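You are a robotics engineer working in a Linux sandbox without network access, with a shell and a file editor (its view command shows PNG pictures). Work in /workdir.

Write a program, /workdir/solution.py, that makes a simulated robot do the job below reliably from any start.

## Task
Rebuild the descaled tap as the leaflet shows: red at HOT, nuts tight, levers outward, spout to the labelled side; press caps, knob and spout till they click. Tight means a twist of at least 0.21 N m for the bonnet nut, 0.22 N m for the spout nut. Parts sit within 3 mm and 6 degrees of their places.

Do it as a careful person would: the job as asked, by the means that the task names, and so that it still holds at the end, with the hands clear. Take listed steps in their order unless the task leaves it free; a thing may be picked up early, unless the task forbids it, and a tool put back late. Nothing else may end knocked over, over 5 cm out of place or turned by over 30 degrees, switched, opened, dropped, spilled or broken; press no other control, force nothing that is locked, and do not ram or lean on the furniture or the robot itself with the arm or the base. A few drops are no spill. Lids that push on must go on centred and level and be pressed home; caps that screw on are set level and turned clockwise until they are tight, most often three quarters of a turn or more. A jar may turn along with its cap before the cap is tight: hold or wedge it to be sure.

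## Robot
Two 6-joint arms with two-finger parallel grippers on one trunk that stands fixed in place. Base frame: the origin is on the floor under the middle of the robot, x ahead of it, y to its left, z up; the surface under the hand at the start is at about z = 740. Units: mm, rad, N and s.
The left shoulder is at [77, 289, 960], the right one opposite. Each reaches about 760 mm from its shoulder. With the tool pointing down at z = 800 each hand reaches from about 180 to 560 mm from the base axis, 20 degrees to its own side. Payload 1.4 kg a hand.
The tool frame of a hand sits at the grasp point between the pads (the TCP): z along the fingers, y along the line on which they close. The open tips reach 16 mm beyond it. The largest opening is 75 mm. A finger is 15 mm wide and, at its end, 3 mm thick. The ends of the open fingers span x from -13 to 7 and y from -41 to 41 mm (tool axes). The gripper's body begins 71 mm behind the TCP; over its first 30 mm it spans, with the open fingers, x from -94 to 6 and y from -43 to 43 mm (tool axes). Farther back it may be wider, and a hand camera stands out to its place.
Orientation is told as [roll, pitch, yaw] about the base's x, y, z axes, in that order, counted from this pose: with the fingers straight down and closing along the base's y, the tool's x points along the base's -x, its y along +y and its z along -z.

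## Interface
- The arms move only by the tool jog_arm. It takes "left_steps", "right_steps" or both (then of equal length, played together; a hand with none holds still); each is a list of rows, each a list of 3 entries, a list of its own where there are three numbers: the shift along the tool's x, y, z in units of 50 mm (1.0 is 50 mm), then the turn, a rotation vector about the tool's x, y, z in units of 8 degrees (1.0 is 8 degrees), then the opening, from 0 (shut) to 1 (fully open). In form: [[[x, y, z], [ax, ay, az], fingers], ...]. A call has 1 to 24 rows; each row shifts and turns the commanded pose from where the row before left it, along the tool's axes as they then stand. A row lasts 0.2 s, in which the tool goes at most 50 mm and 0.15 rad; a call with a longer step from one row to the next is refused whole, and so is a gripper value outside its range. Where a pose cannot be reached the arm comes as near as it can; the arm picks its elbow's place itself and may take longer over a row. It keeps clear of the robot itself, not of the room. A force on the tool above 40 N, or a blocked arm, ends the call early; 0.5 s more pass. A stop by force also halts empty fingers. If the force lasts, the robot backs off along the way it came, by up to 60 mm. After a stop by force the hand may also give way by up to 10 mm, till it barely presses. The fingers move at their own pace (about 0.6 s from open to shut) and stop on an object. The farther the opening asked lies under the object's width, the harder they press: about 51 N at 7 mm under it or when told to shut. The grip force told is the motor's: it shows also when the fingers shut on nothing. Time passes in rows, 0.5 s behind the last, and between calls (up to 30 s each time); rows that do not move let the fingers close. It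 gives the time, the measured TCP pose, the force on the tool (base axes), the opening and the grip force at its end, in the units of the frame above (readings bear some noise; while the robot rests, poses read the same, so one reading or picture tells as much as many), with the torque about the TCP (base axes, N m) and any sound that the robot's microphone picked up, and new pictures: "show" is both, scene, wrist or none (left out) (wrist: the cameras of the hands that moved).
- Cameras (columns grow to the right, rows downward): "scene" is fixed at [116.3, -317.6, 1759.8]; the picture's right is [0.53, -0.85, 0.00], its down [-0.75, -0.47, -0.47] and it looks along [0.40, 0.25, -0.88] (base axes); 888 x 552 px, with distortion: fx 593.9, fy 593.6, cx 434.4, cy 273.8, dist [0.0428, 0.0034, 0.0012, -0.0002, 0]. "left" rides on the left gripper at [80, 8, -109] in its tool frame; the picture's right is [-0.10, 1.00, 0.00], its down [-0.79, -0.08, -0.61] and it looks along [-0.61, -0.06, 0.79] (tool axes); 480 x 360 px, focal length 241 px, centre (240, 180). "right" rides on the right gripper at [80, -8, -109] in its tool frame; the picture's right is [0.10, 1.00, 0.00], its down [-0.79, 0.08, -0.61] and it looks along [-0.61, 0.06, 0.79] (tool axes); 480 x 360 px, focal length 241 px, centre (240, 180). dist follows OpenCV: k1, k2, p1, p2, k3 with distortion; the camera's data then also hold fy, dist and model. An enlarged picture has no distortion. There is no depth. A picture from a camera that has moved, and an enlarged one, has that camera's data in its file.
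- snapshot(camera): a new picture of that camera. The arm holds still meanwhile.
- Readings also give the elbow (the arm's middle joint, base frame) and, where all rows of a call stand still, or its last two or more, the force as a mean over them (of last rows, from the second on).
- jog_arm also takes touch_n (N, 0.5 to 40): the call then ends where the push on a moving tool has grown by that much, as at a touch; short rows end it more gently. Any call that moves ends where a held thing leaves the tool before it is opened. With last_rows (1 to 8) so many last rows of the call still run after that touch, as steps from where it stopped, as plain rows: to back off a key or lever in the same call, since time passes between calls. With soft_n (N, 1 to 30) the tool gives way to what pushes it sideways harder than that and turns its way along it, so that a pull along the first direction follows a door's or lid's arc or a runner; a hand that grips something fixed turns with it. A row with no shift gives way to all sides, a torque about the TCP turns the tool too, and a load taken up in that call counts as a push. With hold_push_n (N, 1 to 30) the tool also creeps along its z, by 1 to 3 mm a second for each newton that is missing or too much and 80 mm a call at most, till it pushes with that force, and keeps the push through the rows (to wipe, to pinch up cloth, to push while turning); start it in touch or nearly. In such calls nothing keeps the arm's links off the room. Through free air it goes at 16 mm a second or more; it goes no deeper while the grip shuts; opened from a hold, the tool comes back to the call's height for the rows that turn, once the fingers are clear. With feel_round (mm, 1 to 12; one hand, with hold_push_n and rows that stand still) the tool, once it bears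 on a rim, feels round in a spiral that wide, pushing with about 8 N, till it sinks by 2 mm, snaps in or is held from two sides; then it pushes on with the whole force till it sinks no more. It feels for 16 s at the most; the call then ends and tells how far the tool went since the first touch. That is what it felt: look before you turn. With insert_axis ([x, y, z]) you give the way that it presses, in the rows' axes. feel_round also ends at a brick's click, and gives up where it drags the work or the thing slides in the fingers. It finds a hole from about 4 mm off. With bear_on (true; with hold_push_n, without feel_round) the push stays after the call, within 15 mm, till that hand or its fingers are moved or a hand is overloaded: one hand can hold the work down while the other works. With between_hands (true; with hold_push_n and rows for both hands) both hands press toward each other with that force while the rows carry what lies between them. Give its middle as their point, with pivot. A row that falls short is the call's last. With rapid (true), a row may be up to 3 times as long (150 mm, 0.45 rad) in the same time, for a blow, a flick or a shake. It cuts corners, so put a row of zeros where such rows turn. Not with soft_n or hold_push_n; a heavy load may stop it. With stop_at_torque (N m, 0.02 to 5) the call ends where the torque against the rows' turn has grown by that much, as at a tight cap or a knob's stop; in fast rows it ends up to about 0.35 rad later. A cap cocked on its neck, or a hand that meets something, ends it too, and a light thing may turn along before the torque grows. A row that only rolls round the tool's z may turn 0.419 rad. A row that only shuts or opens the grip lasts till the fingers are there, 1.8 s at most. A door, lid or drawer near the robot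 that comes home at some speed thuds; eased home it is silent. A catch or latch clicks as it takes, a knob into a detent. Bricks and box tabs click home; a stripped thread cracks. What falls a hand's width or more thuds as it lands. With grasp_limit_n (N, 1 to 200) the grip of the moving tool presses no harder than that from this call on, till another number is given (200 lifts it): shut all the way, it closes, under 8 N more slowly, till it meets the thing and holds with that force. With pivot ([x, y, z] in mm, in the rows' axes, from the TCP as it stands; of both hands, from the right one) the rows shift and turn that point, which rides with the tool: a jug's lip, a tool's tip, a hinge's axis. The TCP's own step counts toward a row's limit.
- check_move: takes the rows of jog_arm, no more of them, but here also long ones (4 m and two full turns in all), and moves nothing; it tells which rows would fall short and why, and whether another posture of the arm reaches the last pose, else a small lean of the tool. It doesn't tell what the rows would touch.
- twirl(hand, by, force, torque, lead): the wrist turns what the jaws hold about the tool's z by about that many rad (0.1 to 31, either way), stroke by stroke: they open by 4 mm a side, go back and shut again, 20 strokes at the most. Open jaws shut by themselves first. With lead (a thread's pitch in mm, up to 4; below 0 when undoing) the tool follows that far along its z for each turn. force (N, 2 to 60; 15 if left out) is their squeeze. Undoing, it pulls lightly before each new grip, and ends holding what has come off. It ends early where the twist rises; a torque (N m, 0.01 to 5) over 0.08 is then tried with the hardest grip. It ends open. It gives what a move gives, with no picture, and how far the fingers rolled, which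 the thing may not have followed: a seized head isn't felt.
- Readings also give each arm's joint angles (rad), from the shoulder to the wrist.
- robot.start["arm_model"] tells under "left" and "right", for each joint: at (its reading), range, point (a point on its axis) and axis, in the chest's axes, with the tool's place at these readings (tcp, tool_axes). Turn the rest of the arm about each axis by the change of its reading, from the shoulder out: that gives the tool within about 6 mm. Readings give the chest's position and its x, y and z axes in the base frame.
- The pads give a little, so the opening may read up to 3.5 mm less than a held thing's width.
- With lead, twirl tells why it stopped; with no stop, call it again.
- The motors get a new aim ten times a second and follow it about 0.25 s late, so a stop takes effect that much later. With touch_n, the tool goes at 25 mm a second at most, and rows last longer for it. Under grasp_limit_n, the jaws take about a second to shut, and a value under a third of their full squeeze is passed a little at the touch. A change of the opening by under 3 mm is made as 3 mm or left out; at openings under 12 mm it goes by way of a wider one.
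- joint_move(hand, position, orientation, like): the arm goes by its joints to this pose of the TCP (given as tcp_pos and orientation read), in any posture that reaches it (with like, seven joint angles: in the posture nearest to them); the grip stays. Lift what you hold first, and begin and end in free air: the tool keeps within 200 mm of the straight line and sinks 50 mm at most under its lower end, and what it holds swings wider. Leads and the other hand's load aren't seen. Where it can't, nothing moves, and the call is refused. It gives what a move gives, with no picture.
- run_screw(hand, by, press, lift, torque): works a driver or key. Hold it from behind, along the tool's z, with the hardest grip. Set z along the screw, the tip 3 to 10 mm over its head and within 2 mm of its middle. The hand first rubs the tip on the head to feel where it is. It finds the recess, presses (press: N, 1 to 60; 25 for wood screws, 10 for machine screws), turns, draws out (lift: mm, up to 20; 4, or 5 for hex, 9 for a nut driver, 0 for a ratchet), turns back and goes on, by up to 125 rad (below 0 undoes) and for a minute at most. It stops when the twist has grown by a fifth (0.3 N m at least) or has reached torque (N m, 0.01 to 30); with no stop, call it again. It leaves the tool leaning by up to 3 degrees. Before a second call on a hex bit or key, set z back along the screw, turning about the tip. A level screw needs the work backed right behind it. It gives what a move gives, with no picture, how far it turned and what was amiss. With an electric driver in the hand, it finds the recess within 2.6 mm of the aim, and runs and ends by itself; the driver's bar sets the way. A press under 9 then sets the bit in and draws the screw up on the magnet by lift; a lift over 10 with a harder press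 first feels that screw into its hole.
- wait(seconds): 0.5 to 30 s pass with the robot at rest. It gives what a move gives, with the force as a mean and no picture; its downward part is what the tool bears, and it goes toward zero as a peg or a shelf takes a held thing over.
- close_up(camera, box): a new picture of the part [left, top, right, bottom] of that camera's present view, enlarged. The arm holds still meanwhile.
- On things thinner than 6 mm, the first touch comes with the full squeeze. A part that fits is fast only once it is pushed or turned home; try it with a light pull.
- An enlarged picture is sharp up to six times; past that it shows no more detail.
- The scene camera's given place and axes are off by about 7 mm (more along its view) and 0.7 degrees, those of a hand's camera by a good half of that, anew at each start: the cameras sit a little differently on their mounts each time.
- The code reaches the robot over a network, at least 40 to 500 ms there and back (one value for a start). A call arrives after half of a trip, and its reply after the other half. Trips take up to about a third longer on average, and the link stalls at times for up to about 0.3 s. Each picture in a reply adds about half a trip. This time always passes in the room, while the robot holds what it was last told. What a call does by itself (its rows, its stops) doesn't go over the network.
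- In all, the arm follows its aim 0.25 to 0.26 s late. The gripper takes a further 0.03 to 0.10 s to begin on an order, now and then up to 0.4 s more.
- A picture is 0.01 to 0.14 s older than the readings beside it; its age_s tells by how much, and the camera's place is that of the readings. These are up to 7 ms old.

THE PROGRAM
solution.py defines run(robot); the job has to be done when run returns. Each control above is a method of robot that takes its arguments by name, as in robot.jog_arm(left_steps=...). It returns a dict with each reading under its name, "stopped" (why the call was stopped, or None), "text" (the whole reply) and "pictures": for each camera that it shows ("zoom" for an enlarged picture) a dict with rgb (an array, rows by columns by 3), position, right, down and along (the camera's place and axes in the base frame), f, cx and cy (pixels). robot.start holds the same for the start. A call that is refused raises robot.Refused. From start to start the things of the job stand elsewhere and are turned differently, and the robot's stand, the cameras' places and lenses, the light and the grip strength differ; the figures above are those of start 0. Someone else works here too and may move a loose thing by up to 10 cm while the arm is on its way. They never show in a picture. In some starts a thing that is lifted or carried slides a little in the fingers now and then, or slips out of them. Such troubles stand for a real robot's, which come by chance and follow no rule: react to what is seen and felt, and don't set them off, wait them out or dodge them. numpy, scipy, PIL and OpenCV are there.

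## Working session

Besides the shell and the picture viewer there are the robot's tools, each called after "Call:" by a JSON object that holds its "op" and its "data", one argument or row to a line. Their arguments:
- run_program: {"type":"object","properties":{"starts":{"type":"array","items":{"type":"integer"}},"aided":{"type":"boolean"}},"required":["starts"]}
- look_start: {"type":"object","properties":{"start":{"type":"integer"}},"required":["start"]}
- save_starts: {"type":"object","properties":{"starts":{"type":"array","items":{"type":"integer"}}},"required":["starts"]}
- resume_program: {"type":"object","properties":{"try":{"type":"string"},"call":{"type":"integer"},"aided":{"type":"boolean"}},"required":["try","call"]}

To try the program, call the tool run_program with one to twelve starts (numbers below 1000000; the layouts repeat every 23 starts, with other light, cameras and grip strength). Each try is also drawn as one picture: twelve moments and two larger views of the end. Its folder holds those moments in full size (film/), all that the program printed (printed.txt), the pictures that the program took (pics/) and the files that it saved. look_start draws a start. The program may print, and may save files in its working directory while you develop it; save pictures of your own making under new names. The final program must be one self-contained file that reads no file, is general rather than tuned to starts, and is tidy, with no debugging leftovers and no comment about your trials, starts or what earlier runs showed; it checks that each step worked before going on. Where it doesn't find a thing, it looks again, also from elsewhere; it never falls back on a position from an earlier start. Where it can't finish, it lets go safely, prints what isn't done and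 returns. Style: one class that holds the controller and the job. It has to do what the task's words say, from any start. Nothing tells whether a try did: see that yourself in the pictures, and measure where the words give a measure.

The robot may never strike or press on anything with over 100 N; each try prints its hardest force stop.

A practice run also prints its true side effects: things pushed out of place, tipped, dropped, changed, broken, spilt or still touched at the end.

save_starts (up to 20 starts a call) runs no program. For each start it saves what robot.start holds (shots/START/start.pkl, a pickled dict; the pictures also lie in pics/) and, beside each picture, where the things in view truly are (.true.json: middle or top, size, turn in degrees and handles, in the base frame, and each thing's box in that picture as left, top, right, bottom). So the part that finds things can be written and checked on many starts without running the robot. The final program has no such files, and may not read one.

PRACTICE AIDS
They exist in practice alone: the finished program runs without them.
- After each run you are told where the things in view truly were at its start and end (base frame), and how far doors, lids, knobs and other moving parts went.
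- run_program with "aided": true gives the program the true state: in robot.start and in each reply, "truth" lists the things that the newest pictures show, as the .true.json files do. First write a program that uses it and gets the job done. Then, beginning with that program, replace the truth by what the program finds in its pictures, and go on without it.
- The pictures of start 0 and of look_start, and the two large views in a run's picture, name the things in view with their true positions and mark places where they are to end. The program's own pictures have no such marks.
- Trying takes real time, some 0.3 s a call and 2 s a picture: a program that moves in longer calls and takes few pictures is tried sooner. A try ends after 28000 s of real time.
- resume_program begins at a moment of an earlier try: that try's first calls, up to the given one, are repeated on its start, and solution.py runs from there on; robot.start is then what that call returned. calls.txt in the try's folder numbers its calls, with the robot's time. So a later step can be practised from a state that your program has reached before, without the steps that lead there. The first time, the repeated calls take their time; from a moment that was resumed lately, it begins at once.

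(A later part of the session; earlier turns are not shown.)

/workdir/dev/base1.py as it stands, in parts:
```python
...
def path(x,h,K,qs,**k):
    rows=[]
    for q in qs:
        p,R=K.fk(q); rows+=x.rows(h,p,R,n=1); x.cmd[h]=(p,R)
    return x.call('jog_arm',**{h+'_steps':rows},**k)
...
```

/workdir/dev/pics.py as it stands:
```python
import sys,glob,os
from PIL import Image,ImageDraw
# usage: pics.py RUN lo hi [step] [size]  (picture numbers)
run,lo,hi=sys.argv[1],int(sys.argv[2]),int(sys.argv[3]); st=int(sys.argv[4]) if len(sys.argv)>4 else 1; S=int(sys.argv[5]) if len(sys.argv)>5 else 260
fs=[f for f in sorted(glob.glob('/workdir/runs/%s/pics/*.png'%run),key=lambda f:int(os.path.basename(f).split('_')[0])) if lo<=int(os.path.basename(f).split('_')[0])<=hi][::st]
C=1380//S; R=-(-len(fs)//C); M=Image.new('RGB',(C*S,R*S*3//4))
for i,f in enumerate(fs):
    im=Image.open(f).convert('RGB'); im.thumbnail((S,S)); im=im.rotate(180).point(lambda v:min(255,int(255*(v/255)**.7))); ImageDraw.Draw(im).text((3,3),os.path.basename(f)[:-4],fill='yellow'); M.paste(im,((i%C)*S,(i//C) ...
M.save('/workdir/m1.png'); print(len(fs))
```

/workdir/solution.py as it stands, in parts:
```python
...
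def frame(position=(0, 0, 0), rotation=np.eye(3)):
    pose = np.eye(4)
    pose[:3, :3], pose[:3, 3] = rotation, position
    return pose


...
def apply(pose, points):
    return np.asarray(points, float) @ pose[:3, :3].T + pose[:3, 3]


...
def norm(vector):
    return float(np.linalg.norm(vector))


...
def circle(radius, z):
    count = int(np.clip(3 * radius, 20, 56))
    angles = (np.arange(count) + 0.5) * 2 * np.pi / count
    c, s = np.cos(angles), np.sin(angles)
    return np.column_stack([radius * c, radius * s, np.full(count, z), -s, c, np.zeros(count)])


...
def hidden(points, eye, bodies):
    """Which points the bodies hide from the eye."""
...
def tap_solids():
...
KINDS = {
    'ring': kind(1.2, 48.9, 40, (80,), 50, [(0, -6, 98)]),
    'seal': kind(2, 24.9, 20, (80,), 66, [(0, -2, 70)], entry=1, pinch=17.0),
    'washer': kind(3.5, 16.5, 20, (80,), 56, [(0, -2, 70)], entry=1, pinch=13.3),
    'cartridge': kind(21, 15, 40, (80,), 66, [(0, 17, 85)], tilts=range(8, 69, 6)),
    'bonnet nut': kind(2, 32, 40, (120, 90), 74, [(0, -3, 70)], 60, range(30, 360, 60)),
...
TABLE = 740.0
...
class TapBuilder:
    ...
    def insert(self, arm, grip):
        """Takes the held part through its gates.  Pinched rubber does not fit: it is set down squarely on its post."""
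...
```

View /workdir/m1.png

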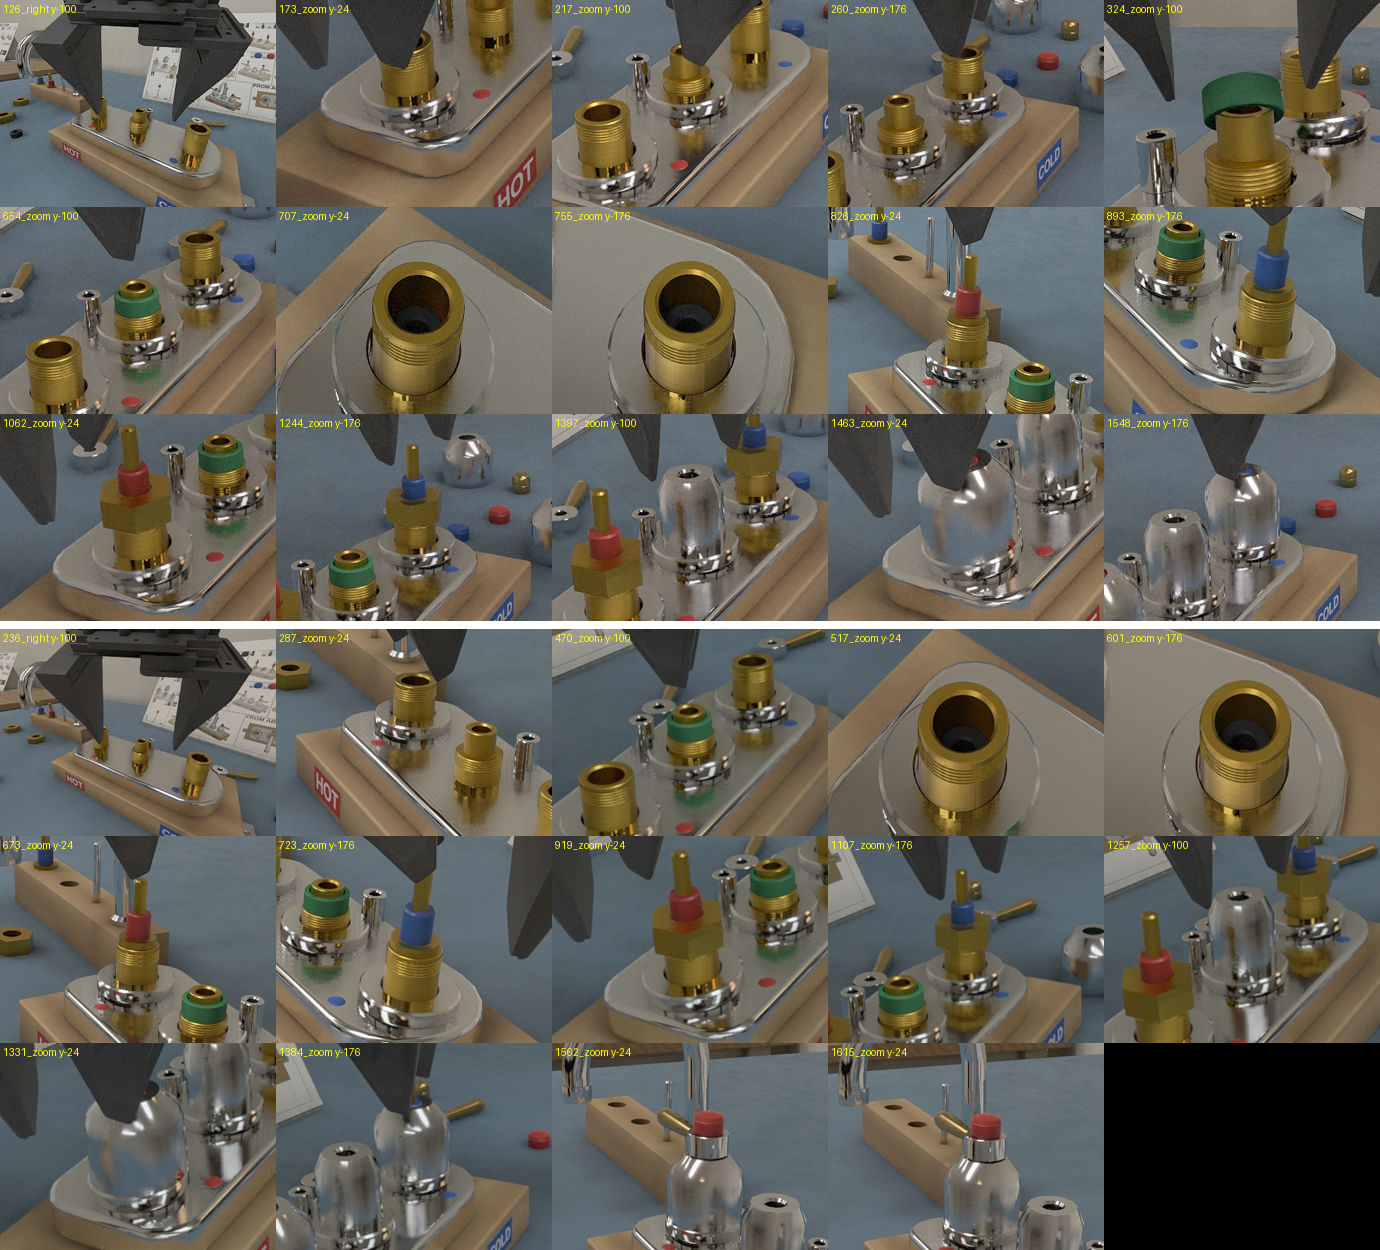

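View /workdir/m2.png

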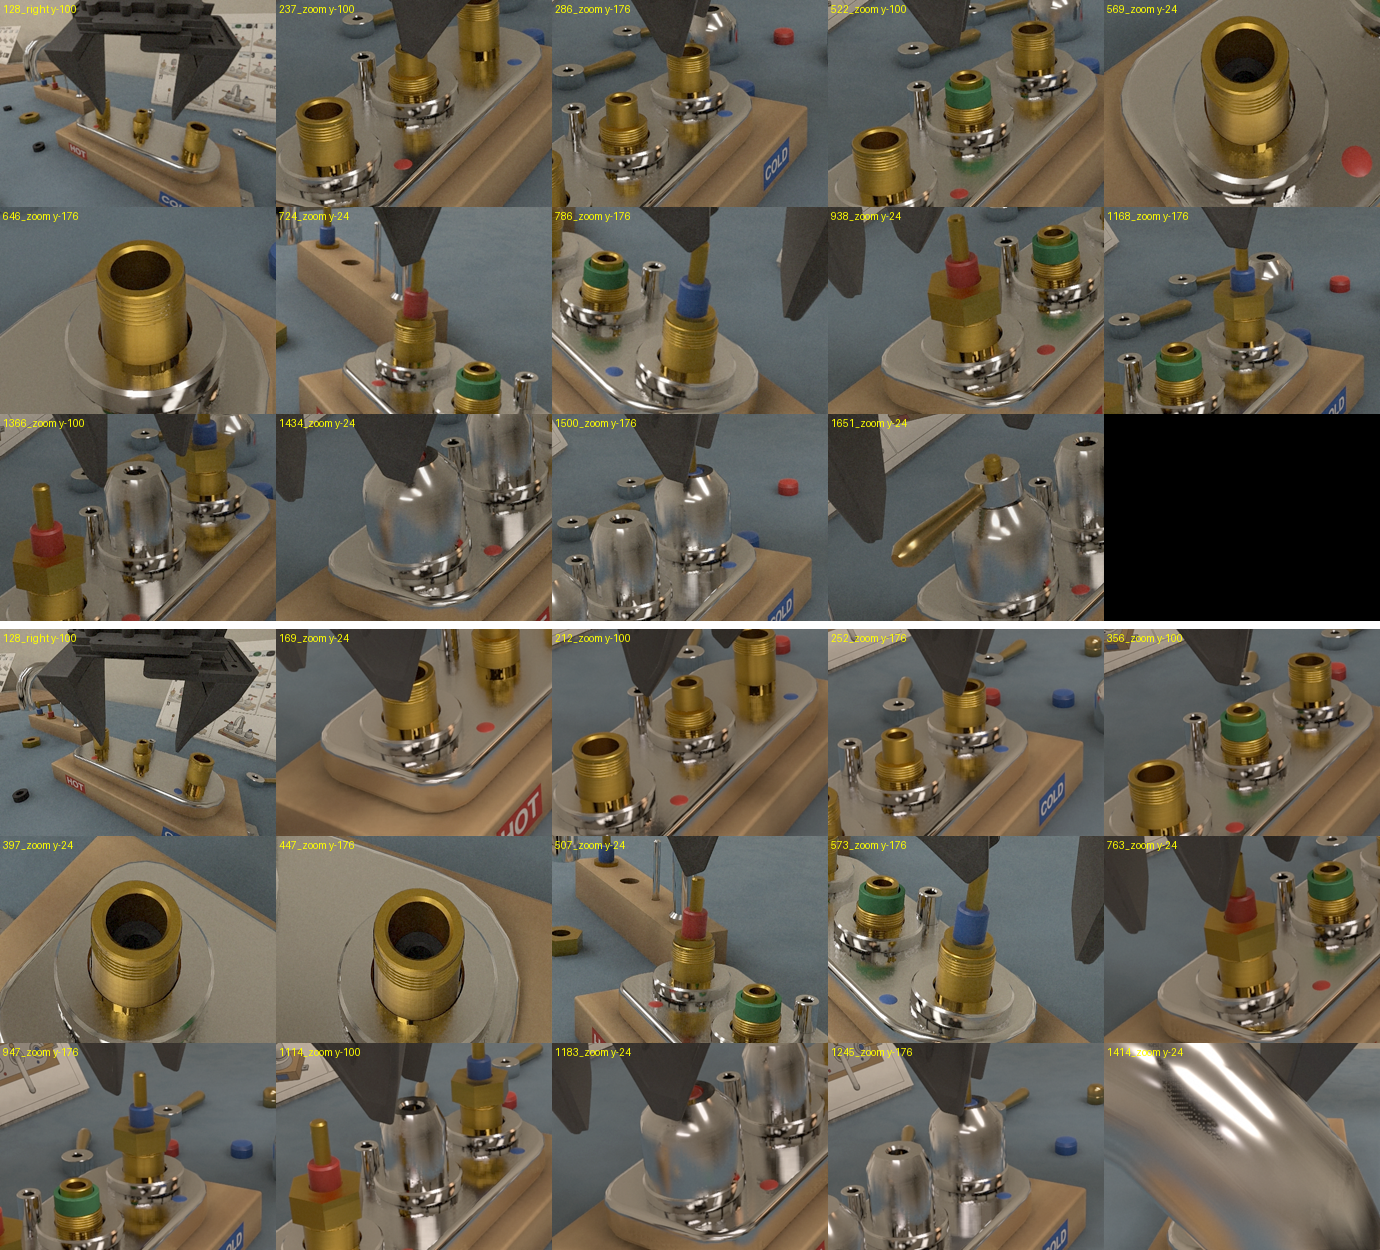

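View /workdir/m3.png

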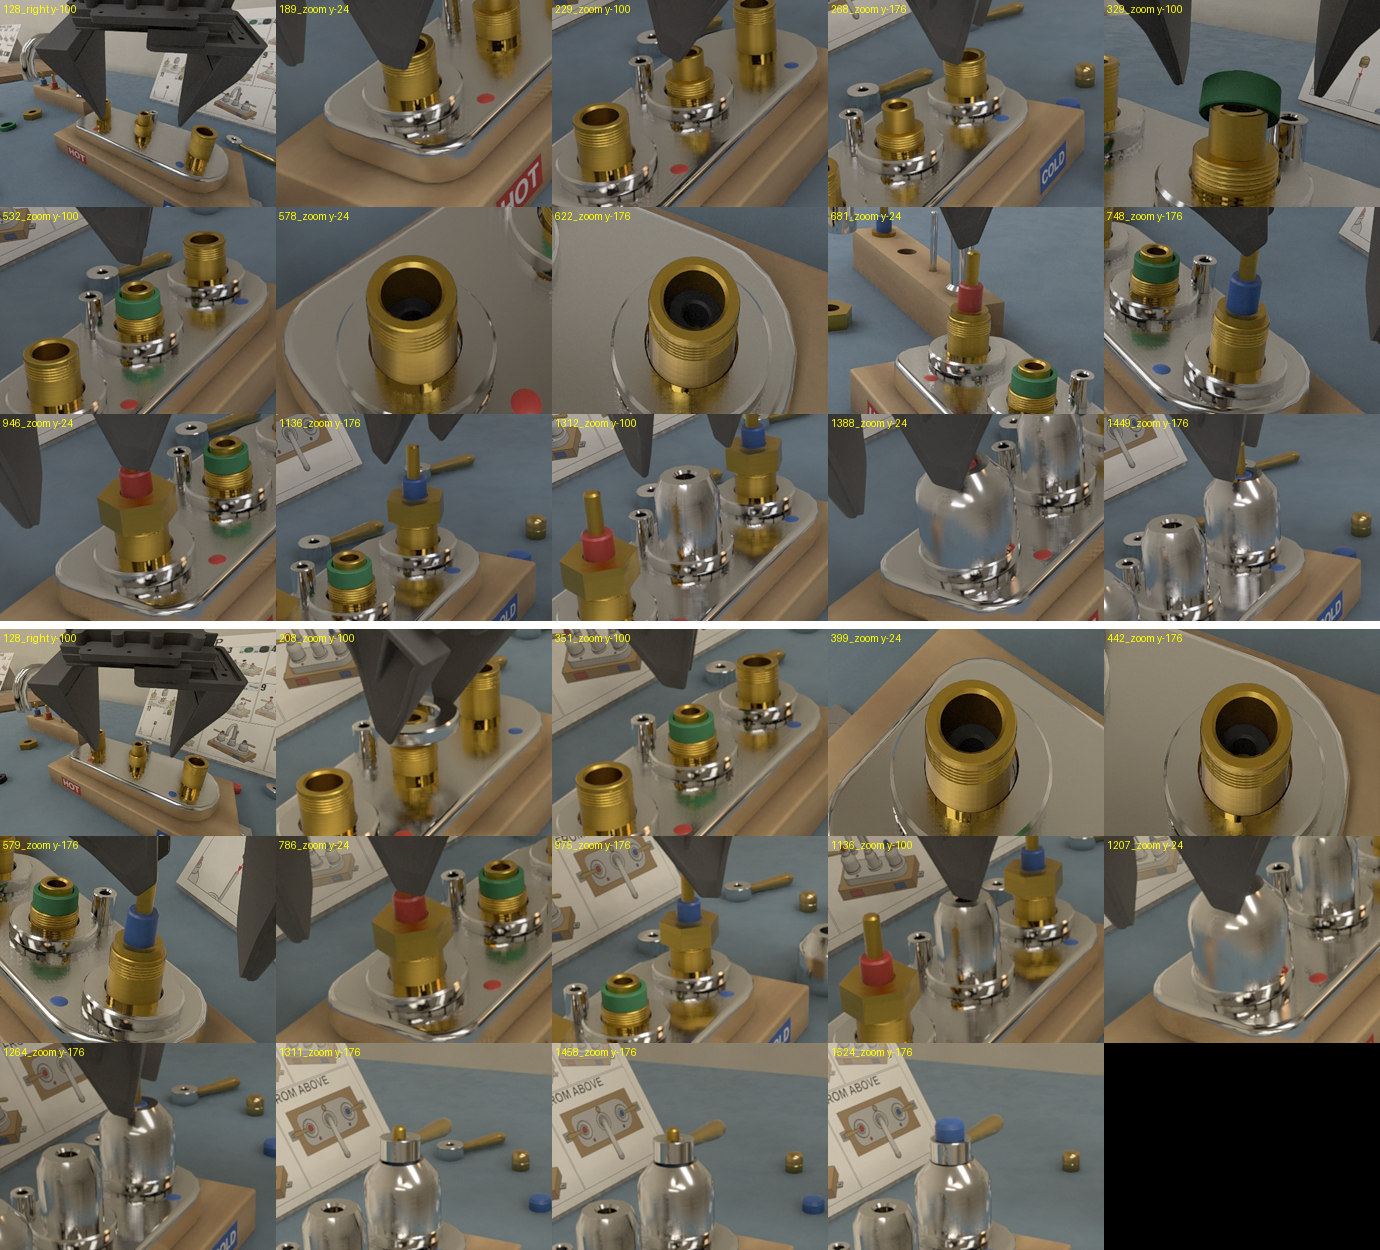

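```bash
cd /workdir && cat src/q_screw.py | grep -v '# DEV$'; grep -n 'clicked\|heard' solution.py; grep -n '#' solution.py | grep -v -- '-----' | head -40; sed -n 1,28p solution.py
```

```text
    # -------------------------------------------------------------------------------------------------------- screwing

    def arc(self, arm, pose, axis, start, end, stride=4 * DEG):
        """Joint readings that take the tool clockwise round an axis, between two angles from a pose."""
        path = [arm.q]
        for angle in np.linspace(start, end, int(abs(end - start) / stride) + 2):
            path.append(self.solve(arm, spin(-angle, axis) @ pose, path[-1]))
            if path[-1] is None:
                raise Setback('a pose is out of reach')
        return path[1:]

    def twist(self, arm, pose, axis, start, end, force=2, **options):
        """Turns what is held between two angles, bearing lightly on it.  Returns whether the torque stopped it."""
        path = self.arc(arm, pose, axis, start, end)
        aims = [self.led(arm, q, q - before) - force * self.jacobian(arm, axis, q)[2] / STIFFNESS
                for before, q in zip(path, path[1:])]
        stopped = self.send(arm, aims + aims[-1:], **options)
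        if stopped and 'torque' not in stopped:
            self.expect(stopped)
        return bool(stopped)

    def turn_back(self, arm, pose, axis, angle):
        """Takes the open fingers back round a nut to a pose.  If they have strayed, they come down to it anew."""
        def error():
            return apply(self.tool(arm), FINGERTIP) - apply(pose, FINGERTIP)

        self.expect(self.follow(arm, self.arc(arm, shifted(pose, -2 * UP), axis, angle, 0, 8 * DEG)))
        if norm(error()[:2]) > 7 or error()[2] < -7:
            self.expect(self.follow(arm, self.lines(arm, [shifted(pose, 14 * UP), pose], 4)))
        if error()[2] > 4:
            self.dip(arm, error()[2] - 1)

    def screw(self, arm, grip):
        """Turns the held nut, stroke by stroke, till it is tight.  Strokes start at the heading of the planned grip."""
        part = arm.held
        axis, idle, heights = (self.tool(arm) @ part.grip)[:3, 3], [], [self.height(part)]
        angle = min(wrap(bearing(grip[:3, 1]) - bearing(self.tool(arm)[:3, 1])), STROKE - 5 * DEG)
        pose = spin(angle, axis) @ self.tool(arm)
        for stroke in range(1, 61):
            stopped = self.twist(arm, pose, axis, angle, STROKE, stop_at_torque=0.25)
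            if stopped:
                angle = wrap(bearing(pose[:3, 1]) - bearing(self.tool(arm)[:3, 1]))
            else:
                angle = STROKE
                idle.append(arm.torque[2])
            friction = np.median(idle[:5]) if idle else 0.15
            while arm.torque[2] - friction < TIGHT and angle < STROKE:
                self.twist(arm, pose, axis, angle, angle + 3 * DEG)
                angle += 3 * DEG
            tight = arm.torque[2] - friction >= TIGHT and self.is_gripping(arm, part)
            self.ease(arm)
            self.set_fingers(arm, part.kind.opening + 2)
            part.state, arm.held = 'loose', None
            if tight:
                return self.lift(arm)
            self.turn_back(arm, pose, axis, angle)
            if stroke % 4 == 1:
                if not self.sight_placed(arm, part, 25):
                    raise Setback('it cannot be seen on its post')
                heights.append(self.height(part))
                pose, axis = shifted(pose, (heights[-1] - heights[-2]) * UP), axis + (heights[-1] - heights[-2]) * UP
                if len(heights) > 5 and heights[-1] > max(heights[-4] - 0.5, 1.0):
                    raise Setback('it does not take the thread')
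            self.set_fingers(arm, 0, grasp_limit_n=part.kind.squeeze)
            if abs(arm.width - part.kind.width) > 5:
                raise Setback('the fingers missed it')
            angle = 0
        raise Setback('it does not get tight')
625:        self.robot, self.clicked = robot, False
719:        self.clicked |= bool(re.search('heard:.*(snap|click)', reply.get('text', '')))
869:        the other joints only take up their share of the load.  A click between two calls would go unheard, so while
1858:        part, self.clicked = arm.held, False
1872:                entered = part.pose[2, 3] - TABLE < gate - np.clip(0.4 * depth, 1, 2) or self.clicked
1901:        turned once it has clicked."""
1911:                if self.clicked or abs(self.sight_heading(arm, part)) < (0.7 + 0.15 * attempt) * DEG:
1914:            self.bear_down(arm, point, lambda: self.clicked, PUSHES[-2], True)
1926:            return self.clicked or self.sight_held(arm, 7) < 0.8 and not clicking
1946:            return self.clicked or self.height(part) < 0.3 and part.name not in CLICKING
1972:        down and has had two pushes of full force without a sound must have clicked unheard."""
1982:            if down and (self.clicked or attempt >= 2 or part.name not in CLICKING):
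2221:        if part.on_post and (self.clicked or self.height(part) < (3.5 if nut else 1.8)):
2240:            if part.name not in SOFT and not self.clicked:
2287:        part, self.clicked = None, False
122:# A solid tells which of its edges may show from an eye point (as points and tangents), and which points lie inside it.
453:# The tap's frame stands on the table under the middle post, with -x toward the labels.
457:LEDGES = np.array([30.3, 49.5, 58.0])     # the tops of the board, the plate and the fitted rings
556:# Parts that sit tight: the opening with which the fingertips push them home, and the height at which they bear on them.
560:# What the parts weigh (N), where that is enough to bend the arm.
563:# Parts that stay free to swing: the point by which they are set straight, its width, and how far off it may end.
566:# A lever hangs a little till its cap is on; a seal that tips off its post stays hooked on it.
570:# The colours of parts, and of the tap's plate, against the table's, as logarithms of ratios.
576:# How high the parts in the rack stand.
579:# How a part may come to rest after a fall: by how many degrees it is tipped, and how high its bottom's middle is then.
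584:# The leaflet's steps: each part, its colour, and its post (1 on the HOT side, -1 on the COLD side, 0 in the middle).
592:# The joints: how far each trails its aim (moving up, moving down), and how it answers a short kick.
602:# How far an arm's joint zeros, base and camera may be off, and what a calibrated arm still misses.
607:WORK_MIDDLE = np.array([520.0, 0.0, TABLE])     # round which the tap and the rack are looked for
608:OVERHEAD = 235.0                                # the hand's height over the table while it surveys it
609:HOVER = 4.0                                     # a part's height over a gate while it is lined up
610:TRAVEL_GAP = 20.0                               # what a travelling hand keeps between itself and everything else
611:STROKE = 60 * DEG                               # how far a nut is turned with one grip
612:TIGHT = 0.4                                     # the twist beyond the wrist's friction that ends a nut's turning (N m)
613:ASKEW = 7 * DEG                                 # the lean from which on a part is not pressed in its middle
614:RELAY_COST = 12.0                               # how awkward a grip may be before a stop on the table is better
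616:PUSHES = np.array([2, 5, 8, 11, 15, 19, 23, 27, 31, 34])     # N
"""Rebuilds the basin tap, part by part, in the order of its leaflet.

Lengths are in mm, angles in rad.  Poses are 4 x 4 matrices.  A small motion is six numbers: a shift, then a rotation
vector about a given point.
"""
import re
from contextlib import suppress
from itertools import islice, product
from types import SimpleNamespace as Record

import cv2
import numpy as np
from scipy.optimize import least_squares
from scipy.spatial import cKDTree
from scipy.spatial.transform import Rotation

DEG = np.pi / 180
AHEAD, LEFT, UP = np.eye(3)
FINGERS_DOWN = np.diag([-1.0, 1.0, -1.0])
UNTURNED = np.zeros((1, 3))
TIPPED = np.vstack([UNTURNED] + [[np.cos(a), np.sin(a), 0] for a in np.arange(6) * np.pi / 3]) * 9 * DEG
JOINTS = [0, 1, 3, 4, 5, 6]
FINGERTIP, PAD = np.array([7.0, 0.0, 16.0]), np.array([0.5, 0.0, 12.0])
TIP_CORNERS, HEEL = np.array([FINGERTIP, [-6, 0, 16]]), np.array([[-94, 50, -64], [-94, -50, -64]])
CAMERA_BODY, CAMERA_RADIUS = np.array([87.0, 0.0, -118.0]), 30.0
SPARE = 16.0
```

```bash
cd /workdir && python3 dev/pics.py 071_start22 625 650 1 340; grep -n "def sight_washer" -A32 solution.py; sed -n 1968,2010p solution.py
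```

```text
8
1654:    def sight_washer(self, arm, part):
1655-        """Looks down into a post.  Returns whether grey rubber shows at its bottom, with bare brass above."""
1656-        at = self.over_seat(part, 75)[:3, 3]
1657-        outward = unit((at - arm.points[0]) * [1, 1, 0])
1658-        over = frame(at - 10 * outward + 125 * UP, leaning(20 * DEG, bearing(outward)))
1659-        self.travel(arm, self.raised(arm, over, 0))
1660-        view = self.locate_tool(arm, at, 60)
1661-
1662-        def warmth_of(*circles):
1663-            points = apply(part.seat, np.vstack([circle(r, z)[:, :3] for r, z in circles]))
1664-            return warmth(view, points[~hidden(points, view.pose[:3, 3], [self.tap])])
1665-
1666-        rim, wall, bottom = warmth_of((11.3, 24.1)), warmth_of((8.6, 15), (8.6, 18)), warmth_of((5.5, 10), (6.5, 10))
1667-        return bottom < 0.35 * rim < wall
1668-
1669-    def tip_height(self, arm):
1670-        """How high the fingertips are, as the hand's camera sees it."""
1671-        self.locate_tool(arm, apply(self.tool(arm), FINGERTIP) - 10 * UP, 100)
1672-        return apply(arm.seen, FINGERTIP)[2]
1673-
1674-    def sight_heading(self, arm, spout):
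1675-        """How far the spout, held by the foot of its bow, is turned counterclockwise from its place."""
1676-        view, across = self.locate_tool(arm, *self.sights(spout)[-1]), spout.seat[:3, 1]
1677-        aside = (apply(arm.seen, FINGERTIP) - spout.seat[:3, 3]) @ across
1678-        foot = spout.seat[:3, 3] + aside * across + self.height(spout) * UP
1679-        bow = placed(spout.solids[2:], frame(foot, turn((bearing(arm.seen[:3, 1]) + np.pi / 2) * UP)))
1680-        score, spout.pose = search([view], bow, shifts(both_ways(UP, 3, 1)), both_ways(UP, 12 * DEG, 0.5 * DEG), 1.5,
1681-                                   [placed(fingers(arm.width), arm.seen)])
1682-        spout.pose = frame(foot, (spout.pose if score > 0.25 else bow.pose)[:3, :3])
1683-        return self.turned(spout)
1684-
1685-    # -------------------------------------------------------------------------------------------------------- handling
1686-
        self.lift(arm, 25)

    def see_home(self, arm, part):
        """Checks that a part which was let go of is in its seat, and presses it home if it is not.  A part that is
        down and has had two pushes of full force without a sound must have clicked unheard."""
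        for attempt in range(8):
            if part.name == 'washer' and self.sight_washer(arm, part):
                return
            if not self.sight_placed(arm, part, 15):
                self.stand_by(arm)
                if not self.sight_placed(arm, part, 60):
                    part.state = 'lost'
                    raise Setback('it is not on its post')
            down = self.height(part) < 1.8 and lean_of(part.pose) < (8 if part.name == 'lever' else 5) * DEG
            if down and (self.clicked or attempt >= 2 or part.name not in CLICKING):
                return
            if part.name == 'spout':
                self.press_spout(part)
            elif part.name in PUSHED and not self.is_hooked(part):
                self.push_home(arm, part, 8 + 3 * attempt if lean_of(part.pose) > ASKEW else PUSHES[-1])
            else:
                break
        part.jammed = True
        raise Setback('it does not go home')

    # -------------------------------------------------------------------------------------------------------- screwing

    def arc(self, arm, pose, axis, start, end, stride=4 * DEG):
        """Joint readings that take the tool clockwise round an axis, between two angles from a pose."""
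        path = [arm.q]
        for angle in np.linspace(start, end, int(abs(end - start) / stride) + 2):
            path.append(self.solve(arm, spin(-angle, axis) @ pose, path[-1]))
            if path[-1] is None:
                raise Setback('a pose is out of reach')
        return path[1:]

    def twist(self, arm, pose, axis, start, end, force=2, **options):
        """Turns what is held between two angles, bearing lightly on it.  Returns whether the torque stopped it."""
        path = self.arc(arm, pose, axis, start, end)
        aims = [self.led(arm, q, q - before) - force * self.jacobian(arm, axis, q)[2] / STIFFNESS
                for before, q in zip(path, path[1:])]
        stopped = self.send(arm, aims + aims[-1:], **options)
        if stopped and 'torque' not in stopped:
```

View /workdir/m1.png

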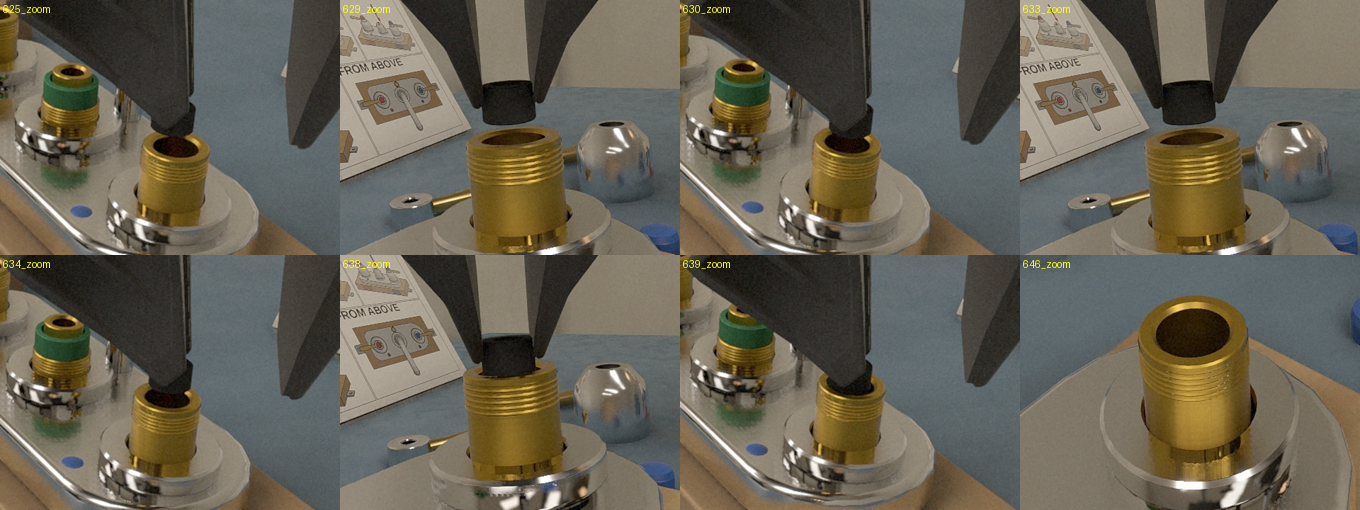

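```bash
cd /workdir && cp solution.py /tmp/solution_071.py && sed -n 354,368p solution.py; for f in raised stand_by over_seat locate_tool travel sight_placed; do awk "/    def $f\\(/{p=1;print;next} p&&/^    def |^    # ---/{exit} p" solution.py; done; cat runs/071_start22/pics/646_zoom.json; echo; cat runs/071_start22/pics/569_zoom.json; echo; cat exp/m.py; grep -n "def restore" -A25 dev/harness.py exp/lib.py | head -50; grep -n "checkpoint [345] " runs/069_start{12,162}/trace.txt; grep -n "## washer" runs/069_*/trace.txt | cut -c1-110
```

```text
def colour_at(view, points):
    """The logarithm of the colour that most of these points have in a view."""
    pixels = project(view, points)
    pixels = np.round(pixels[in_picture(view, pixels)]).astype(int)
    return np.log(np.median(view.rgb[pixels[:, 1], pixels[:, 0]], axis=0) + 3) if len(pixels) else np.zeros(3)


def warmth(view, points):
    red, _, blue = colour_at(view, points)
    return red - blue


def tint(view, body, others):
    def raised(self, arm, pose, height):
        """The pose at a greater height; drawn toward the shoulder or leaning more, if the reach calls for that."""
        pose = shifted(pose, max(height - pose[2, 3], 0) * UP)
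        inward = unit((arm.points[0] - pose[:3, 3]) * [1, 1, 0])
        for amount in range(30):
            for pull, lean in (8, 0), (0, 2 * DEG), (8, 2 * DEG):
                eased = motion(amount * np.r_[pull * inward, lean * np.cross(UP, inward)], pose[:3, 3]) @ pose
                if self.solve(arm, eased) is not None:
                    return eased
        raise Setback('a pose is out of reach')

    def stand_by(self, arm):
        """Takes an arm to where it leaves room for the other one and watches the tap from the side."""
        if arm.post != 'watching':
            self.set_fingers(arm, 75)
            self.travel(arm, shifted(frame(self.tap.pose[:3, 3], leaning(30 * DEG, -arm.side * 55 * DEG)),
                                     [-165, arm.side * 235, 215]))
            arm.post = 'watching'

    def over_seat(part, height):
        """A part's pose over its seat, with its bottom at a height over the table."""
        return shifted(part.seat, (height - part.kind.seat) * UP)

    def locate_tool(self, arm, at, span):
        """Notes where a tool truly is, by what its camera shows of the tap round a point.  Returns that view."""
        view = self.look(arm, at, span)
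        self.register(view, at)
        arm.seen = view.pose @ inverse(arm.mount)
        return view

    @staticmethod
    def travel(self, arm, goal):
        """Goes up, across and down to a pose, just high enough to clear everything."""
        start, clear, arm.post = self.tool(arm), self.clearance(arm), None
        for height in np.arange(min(start[2, 3], goal[2, 3]), max(start[2, 3], goal[2, 3]) + 330, 20):
            first = self.raised(arm, start, height)
            last = self.raised(arm, goal, max(height, goal[2, 3] + 30 * bool(arm.held)))
            rise = self.line(arm, start, first, 18, arm.q)
            over = self.solve(arm, last)
            across = np.linspace(rise[-1], over, int(np.abs(over - rise[-1]).max() / 0.06) + 2)
            if all(clear(self.tool(arm, q)) for q in across):
                break
        self.expect(self.follow(arm, [*rise, *across, *self.line(arm, last, goal, 18, over)]))

    def sight_placed(self, arm, part, reach):
        """Measures, from both hands, a part that is on its post, within reach mm of the height at which it is thought
        to be.  Returns whether it was seen there.  A washer only shows while it is in the mouth of its post."""
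        views, others = self.look_from_both(arm, part)
        spread, fits = [1, 1, 2, 0.06, 0.06, 0.05 if part.kind.period else 1e-4], [(0.68, part.pose)]
        lowest, highest = 14 * (part.name == 'washer'), part.kind.gates[0] - part.kind.seat
        heights = np.unique(np.clip(self.height(part) + both_ways(1, reach, 5), lowest, highest))
        guesses = [part.pose] + [shifted(part.seat, height * UP) for height in heights]
        turns, grid = np.vstack([TIPPED, 1.7 * TIPPED[1:]]), shifts(both_ways(UP, 3, 0.5))
        if part.name in SOFT:
            guesses += [part.seat @ spin(yaw * DEG) @ HOOKED for yaw in range(0, 360, 20) if part.name == 'seal']
            turns = np.vstack([turns, 2.8 * TIPPED[1:]])
        elif part.name == 'bonnet nut':
            turns = both_ways(UP, 30 * DEG, 5 * DEG)
        elif part.name == 'lever':
            guesses, turns = [part.seat @ DROOP, part.seat, part.pose], both_ways(UP, 90 * DEG, 2 * DEG)
        elif part.name == 'rod':
            turns = level_grid(4.9, 1.2)[:, :3, 3] * DEG
        elif part.name == 'knob':
            turns, grid = UNTURNED, shifts(*(both_ways(axis, 6, 0.6) for axis in np.eye(3)))
        elif part.name == 'spout':
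            guesses, turns, spread = guesses[1:], UNTURNED, [0.3, 0.3, 2, 0.005, 0.005, 1e-4]
        for guess in guesses:
            part.pose = guess
            share = self.match(views, part, grid, turns, spread, others)
            if lowest - 2 < self.height(part) < highest + 3 and self.off_centre(part) < 9:
                fits.append((share - 0.1 * (part.name in SOFT), part.pose))
                if share > 0.87:
                    break
        share, part.pose = max(fits, key=lambda fit: fit[0])
        return share > fits[0][0] and (part.name != 'spout' or self.find_bow(views, part, others) > 0.3)

{"position": [381.4, -41.5, 983.3], "right": [0.7493, 0.6622, -0.0038], "down": [0.1632, -0.1791, 0.9702], "along": [0.6417, -0.7276, -0.2423], "f": 1393.0, "cx": 237.1, "cy": 775.7, "age_s": 0.122}
{"position": [412.6, 45.9, 1008.1], "right": [0.6125, 0.7905, -0.011], "down": [0.3215, -0.2364, 0.917], "along": [0.7222, -0.5651, -0.3988], "f": 1187.8, "cx": 252.3, "cy": 858.1, "age_s": 0.101}
def main(spy):
    b=restore(spy,'/workdir/runs/066_start13/ck_w.pkl'); p=b.parts[4]; b.rack=None
    b.see_home(b.right,p)
    b.sight_washer(b.right,p)
exp/lib.py:18:def restore(spy,path):
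exp/lib.py-19-    st=pickle.load(open(path,'rb')); now=spy.start; spy.n=st.get('n',0); spy.start=st['start']; b=TapBuilder(spy); vars(b).update(st['rest']); b.tap=Record(name='tap',pose=st['tap'],solids=tap_solids()); b.rack=Record(name='rack',pose=st['rack'],solids=rack_solids())
exp/lib.py-20-    b.parts=[Record(**{'on_post':p['state']=='fitted','jammed':False,'route':None,'tried':[],'sag':0.0,'jaws':KINDS[p['name']],**p},solids=SHAPES[p['name']],kind=KINDS[p['name']]) for p in st['parts']]
exp/lib.py-21-    for p in b.parts:
exp/lib.py-22-        if p.route: p.route=(getattr(b,p.route[0]),*p.route[1:])
exp/lib.py-23-        if p.seat is not None:
exp/lib.py-24-            p.seat=p.seat.copy(); p.seat[2,3]=TABLE+p.kind.seat
exp/lib.py-25-            if p.state=='fitted' and p.name not in ('lever','rod','knob','spout'): p.pose=p.seat
exp/lib.py-26-    for a,d,h in zip(b.arms,st['arms'],st['held']): vars(a).update(d); a.held=None if h is None else b.parts[h]
exp/lib.py-27-    if 'left_tcp_pos' in now:
exp/lib.py-28-        for a in b.arms: b.read(a,now)
exp/lib.py-29-    return b
exp/lib.py-30-def snap(b,a,p,t,span=70):
exp/lib.py-31-    at=apply(p.seat,b.extent(p)[0]) if p.name not in SOFT else p.seat[:3,3]*[1,1,0]+[0,0,TABLE+76]
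exp/lib.py-32-    for e in (a,b.other(a)): OUT.setdefault('v',[]).append((p.name+' '+t,slim(b.look(e,at,span))))
runs/069_start12/trace.txt:171:== checkpoint 3 call 354 t 824.9
runs/069_start12/trace.txt:197:== checkpoint 4 call 401 t 918.3
runs/069_start12/trace.txt:215:== checkpoint 5 call 443 t 1016.5
runs/069_start162/trace.txt:206:== checkpoint 3 call 426 t 898.7
runs/069_start162/trace.txt:227:== checkpoint 4 call 472 t 995.8
runs/069_start162/trace.txt:247:== checkpoint 5 call 522 t 1095.5
runs/069_start12/trace.txt:172:## washer left  tipped 0 ('left', 32, 0) yaw -16 -35 call 354
runs/069_start12/trace.txt:198:## washer right  tipped 0 ('right', 44, 0) yaw 53 15 call 401
runs/069_start144/trace.txt:173:## washer right  tipped 0 ('right', 20, 0) yaw 50 32 call 368
runs/069_start144/trace.txt:193:## washer right  tipped 0 ('right', 32, 0) yaw 60 16 call 417
runs/069_start145/trace.txt:194:## washer right  tipped 0 ('right', 20, 0) yaw 56 31 call 415
runs/069_start145/trace.txt:216:## washer right  tipped 0 ('right', 32, 0) yaw 5 15 call 467
runs/069_start149/trace.txt:172:## washer left  tipped 0 ('left', 26, 0) yaw -34 -35 call 359
runs/069_start149/trace.txt:191:## washer right  tipped 0 ('right', 14, 0) yaw 46 15 call 402
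runs/069_start161/trace.txt:207:## washer right  tipped 0 ('right', 26, 0) yaw 54 32 call 443
runs/069_start161/trace.txt:230:## washer right  tipped 0 ('right', 44, 0) yaw 20 16 call 506
runs/069_start162/trace.txt:207:## washer right  tipped 0 ('right', 20, 0) yaw 48 31 call 426
runs/069_start162/trace.txt:228:## washer right  tipped 0 ('right', 26, 0) yaw 51 15 call 472
runs/069_start163/trace.txt:156:## washer right  tipped 0 ('right', 20, 0) yaw 57 31 call 333
runs/069_start163/trace.txt:173:## washer right  tipped 0 ('right', 32, 0) yaw 60 15 call 379
runs/069_start164/trace.txt:192:## washer right  tipped 0 ('right', 26, 0) yaw 55 30 call 411
runs/069_start164/trace.txt:209:## washer right  tipped 0 ('right', 20, 0) yaw 78 14 call 451
runs/069_start165/trace.txt:202:## washer right  tipped 0 ('right', 26, 0) yaw 56 33 call 438
runs/069_start165/trace.txt:230:## washer right  tipped 0 ('right', 20, 0) yaw 66 17 call 513
runs/069_start166/trace.txt:203:## washer right  tipped 0 ('right', 32, 0) yaw 47 30 call 424
runs/069_start166/trace.txt:223:## washer right  tipped 0 ('right', 38, 0) yaw 57 15 call 469
runs/069_start169/trace.txt:179:## washer right  tipped 0 ('right', 26, 0) yaw 51 33 call 363
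runs/069_start169/trace.txt:197:## washer left relay tipped 0 ('left', 14, 0) yaw -8 -46 call 406
runs/069_start169/trace.txt:203:## washer right  tipped 0 ('right', 14, 0) yaw 46 17 call 429
runs/069_start171/trace.txt:137:## washer right  tipped 0 ('right', 20, 0) yaw 54 30 call 303
runs/069_start171/trace.txt:154:## washer left  tipped 0 ('left', 44, 0) yaw 1 -47 call 346
runs/069_start171/trace.txt:167:## washer right  tipped 0 ('right', 14, 0) yaw 45 14 call 380
```

```bash
cd /workdir && grep -n "colour_at(\|warmth(" solution.py; cat > /tmp/cnt.py <<'E'
import sys,glob,os,json,numpy as np
sys.path.insert(0,'/workdir')
from solution import *
tap=Record(name='tap',pose=frame([520,-100,TABLE]),solids=tap_solids())
for run in sorted(glob.glob('/workdir/runs/07[01]_*')+glob.glob('/workdir/runs/069_*')):
    out=[]
    for f in sorted(glob.glob(run+'/pics/*zoom.json'),key=lambda f:int(os.path.basename(f).split('_')[0])):
        n=int(os.path.basename(f).split('_')[0]); j=json.load(open(f)); p=np.array(j['position'])
        if not(300<n<800 and 975<p[2]<1100 and j['f']>1100): continue
        a,r,d=(np.array(j[k]) for k in('along','right','down')); ray=a+r*(240-j['cx'])/j['f']+d*(180-j['cy'])/j['f']; ray/=np.linalg.norm(ray)
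        e,y=min((np.linalg.norm(np.cross(np.array([520,y,815])-p,ray)),y) for y in(-24,-176))
        if e>20 or np.linalg.norm(p[:2]-[520,y])>200: continue
        pts=apply(frame([520,y,TABLE+KINDS['washer'].seat]),np.vstack([circle(r,z)[:,:3] for r,z in((5.5,10),(6.5,10))]))
        out.append('%d:%s %s %d/%d'%(n,'H' if y==-24 else 'C','L' if p[1]>y+20 else 'R',(~hidden(pts,p,[tap])).sum(),len(pts)))
    print(run[-14:],out)
E
python3 /tmp/cnt.py
```

```text
356:def colour_at(view, points):
363:def warmth(view, points):
364:    red, _, blue = colour_at(view, points)
373:    return colour_at(view, points[~hidden(points, eye, [body, *others])]) - colour_at(view, around)
1315:                    self.hot_side += side * warmth(view, apply(self.tap.pose, np.vstack([label, label + 10 * UP])))
1355:                red = warmth(view, apply(body.pose, np.outer(np.arange(24, 33), UP))) > 0.3
1664:            return warmth(view, points[~hidden(points, view.pose[:3, 3], [self.tap])])
ns/069_start12 ['494:C R 19/40']
s/069_start144 ['464:H R 18/40', '537:C R 19/40']
s/069_start145 ['514:H R 19/40', '559:C R 18/40']
s/069_start149 ['450:H L 16/40', '496:C R 19/40']
s/069_start161 ['557:H R 18/40', '602:C R 18/40']
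s/069_start162 ['523:H R 19/40', '575:C R 18/40']
s/069_start163 ['426:H R 18/40', '498:C R 19/40']
s/069_start164 ['499:H R 17/40', '545:C R 18/40']
s/069_start165 ['561:H R 19/40', '614:C R 18/40']
s/069_start166 ['517:H R 19/40', '589:C R 18/40']
s/069_start169 ['451:H R 18/40', '535:C R 18/40']
s/069_start171 ['391:H R 18/40', '472:C R 17/40']
ns/070_start14 ['556:H L 16/40', '626:C R 18/40']
ns/070_start15 ['432:H R 16/40', '514:C R 19/40']
ns/070_start16 ['696:C R 18/40']
ns/070_start17 ['454:H R 17/40', '501:C R 19/40']
ns/070_start18 ['423:H R 18/40', '496:C R 18/40']
ns/070_start19 ['503:C R 18/40']
/071_start1000 ['578:H L 14/40', '622:C R 19/40']
ns/071_start20 ['707:H R 19/40', '755:C R 18/40']
/071_start2029 ['399:H R 17/40', '442:C R 18/40']
ns/071_start21 ['517:H R 17/40', '601:C R 18/40']
ns/071_start22 ['569:H L 17/40']
ns/071_start36 ['397:H R 17/40', '447:C R 18/40']
```

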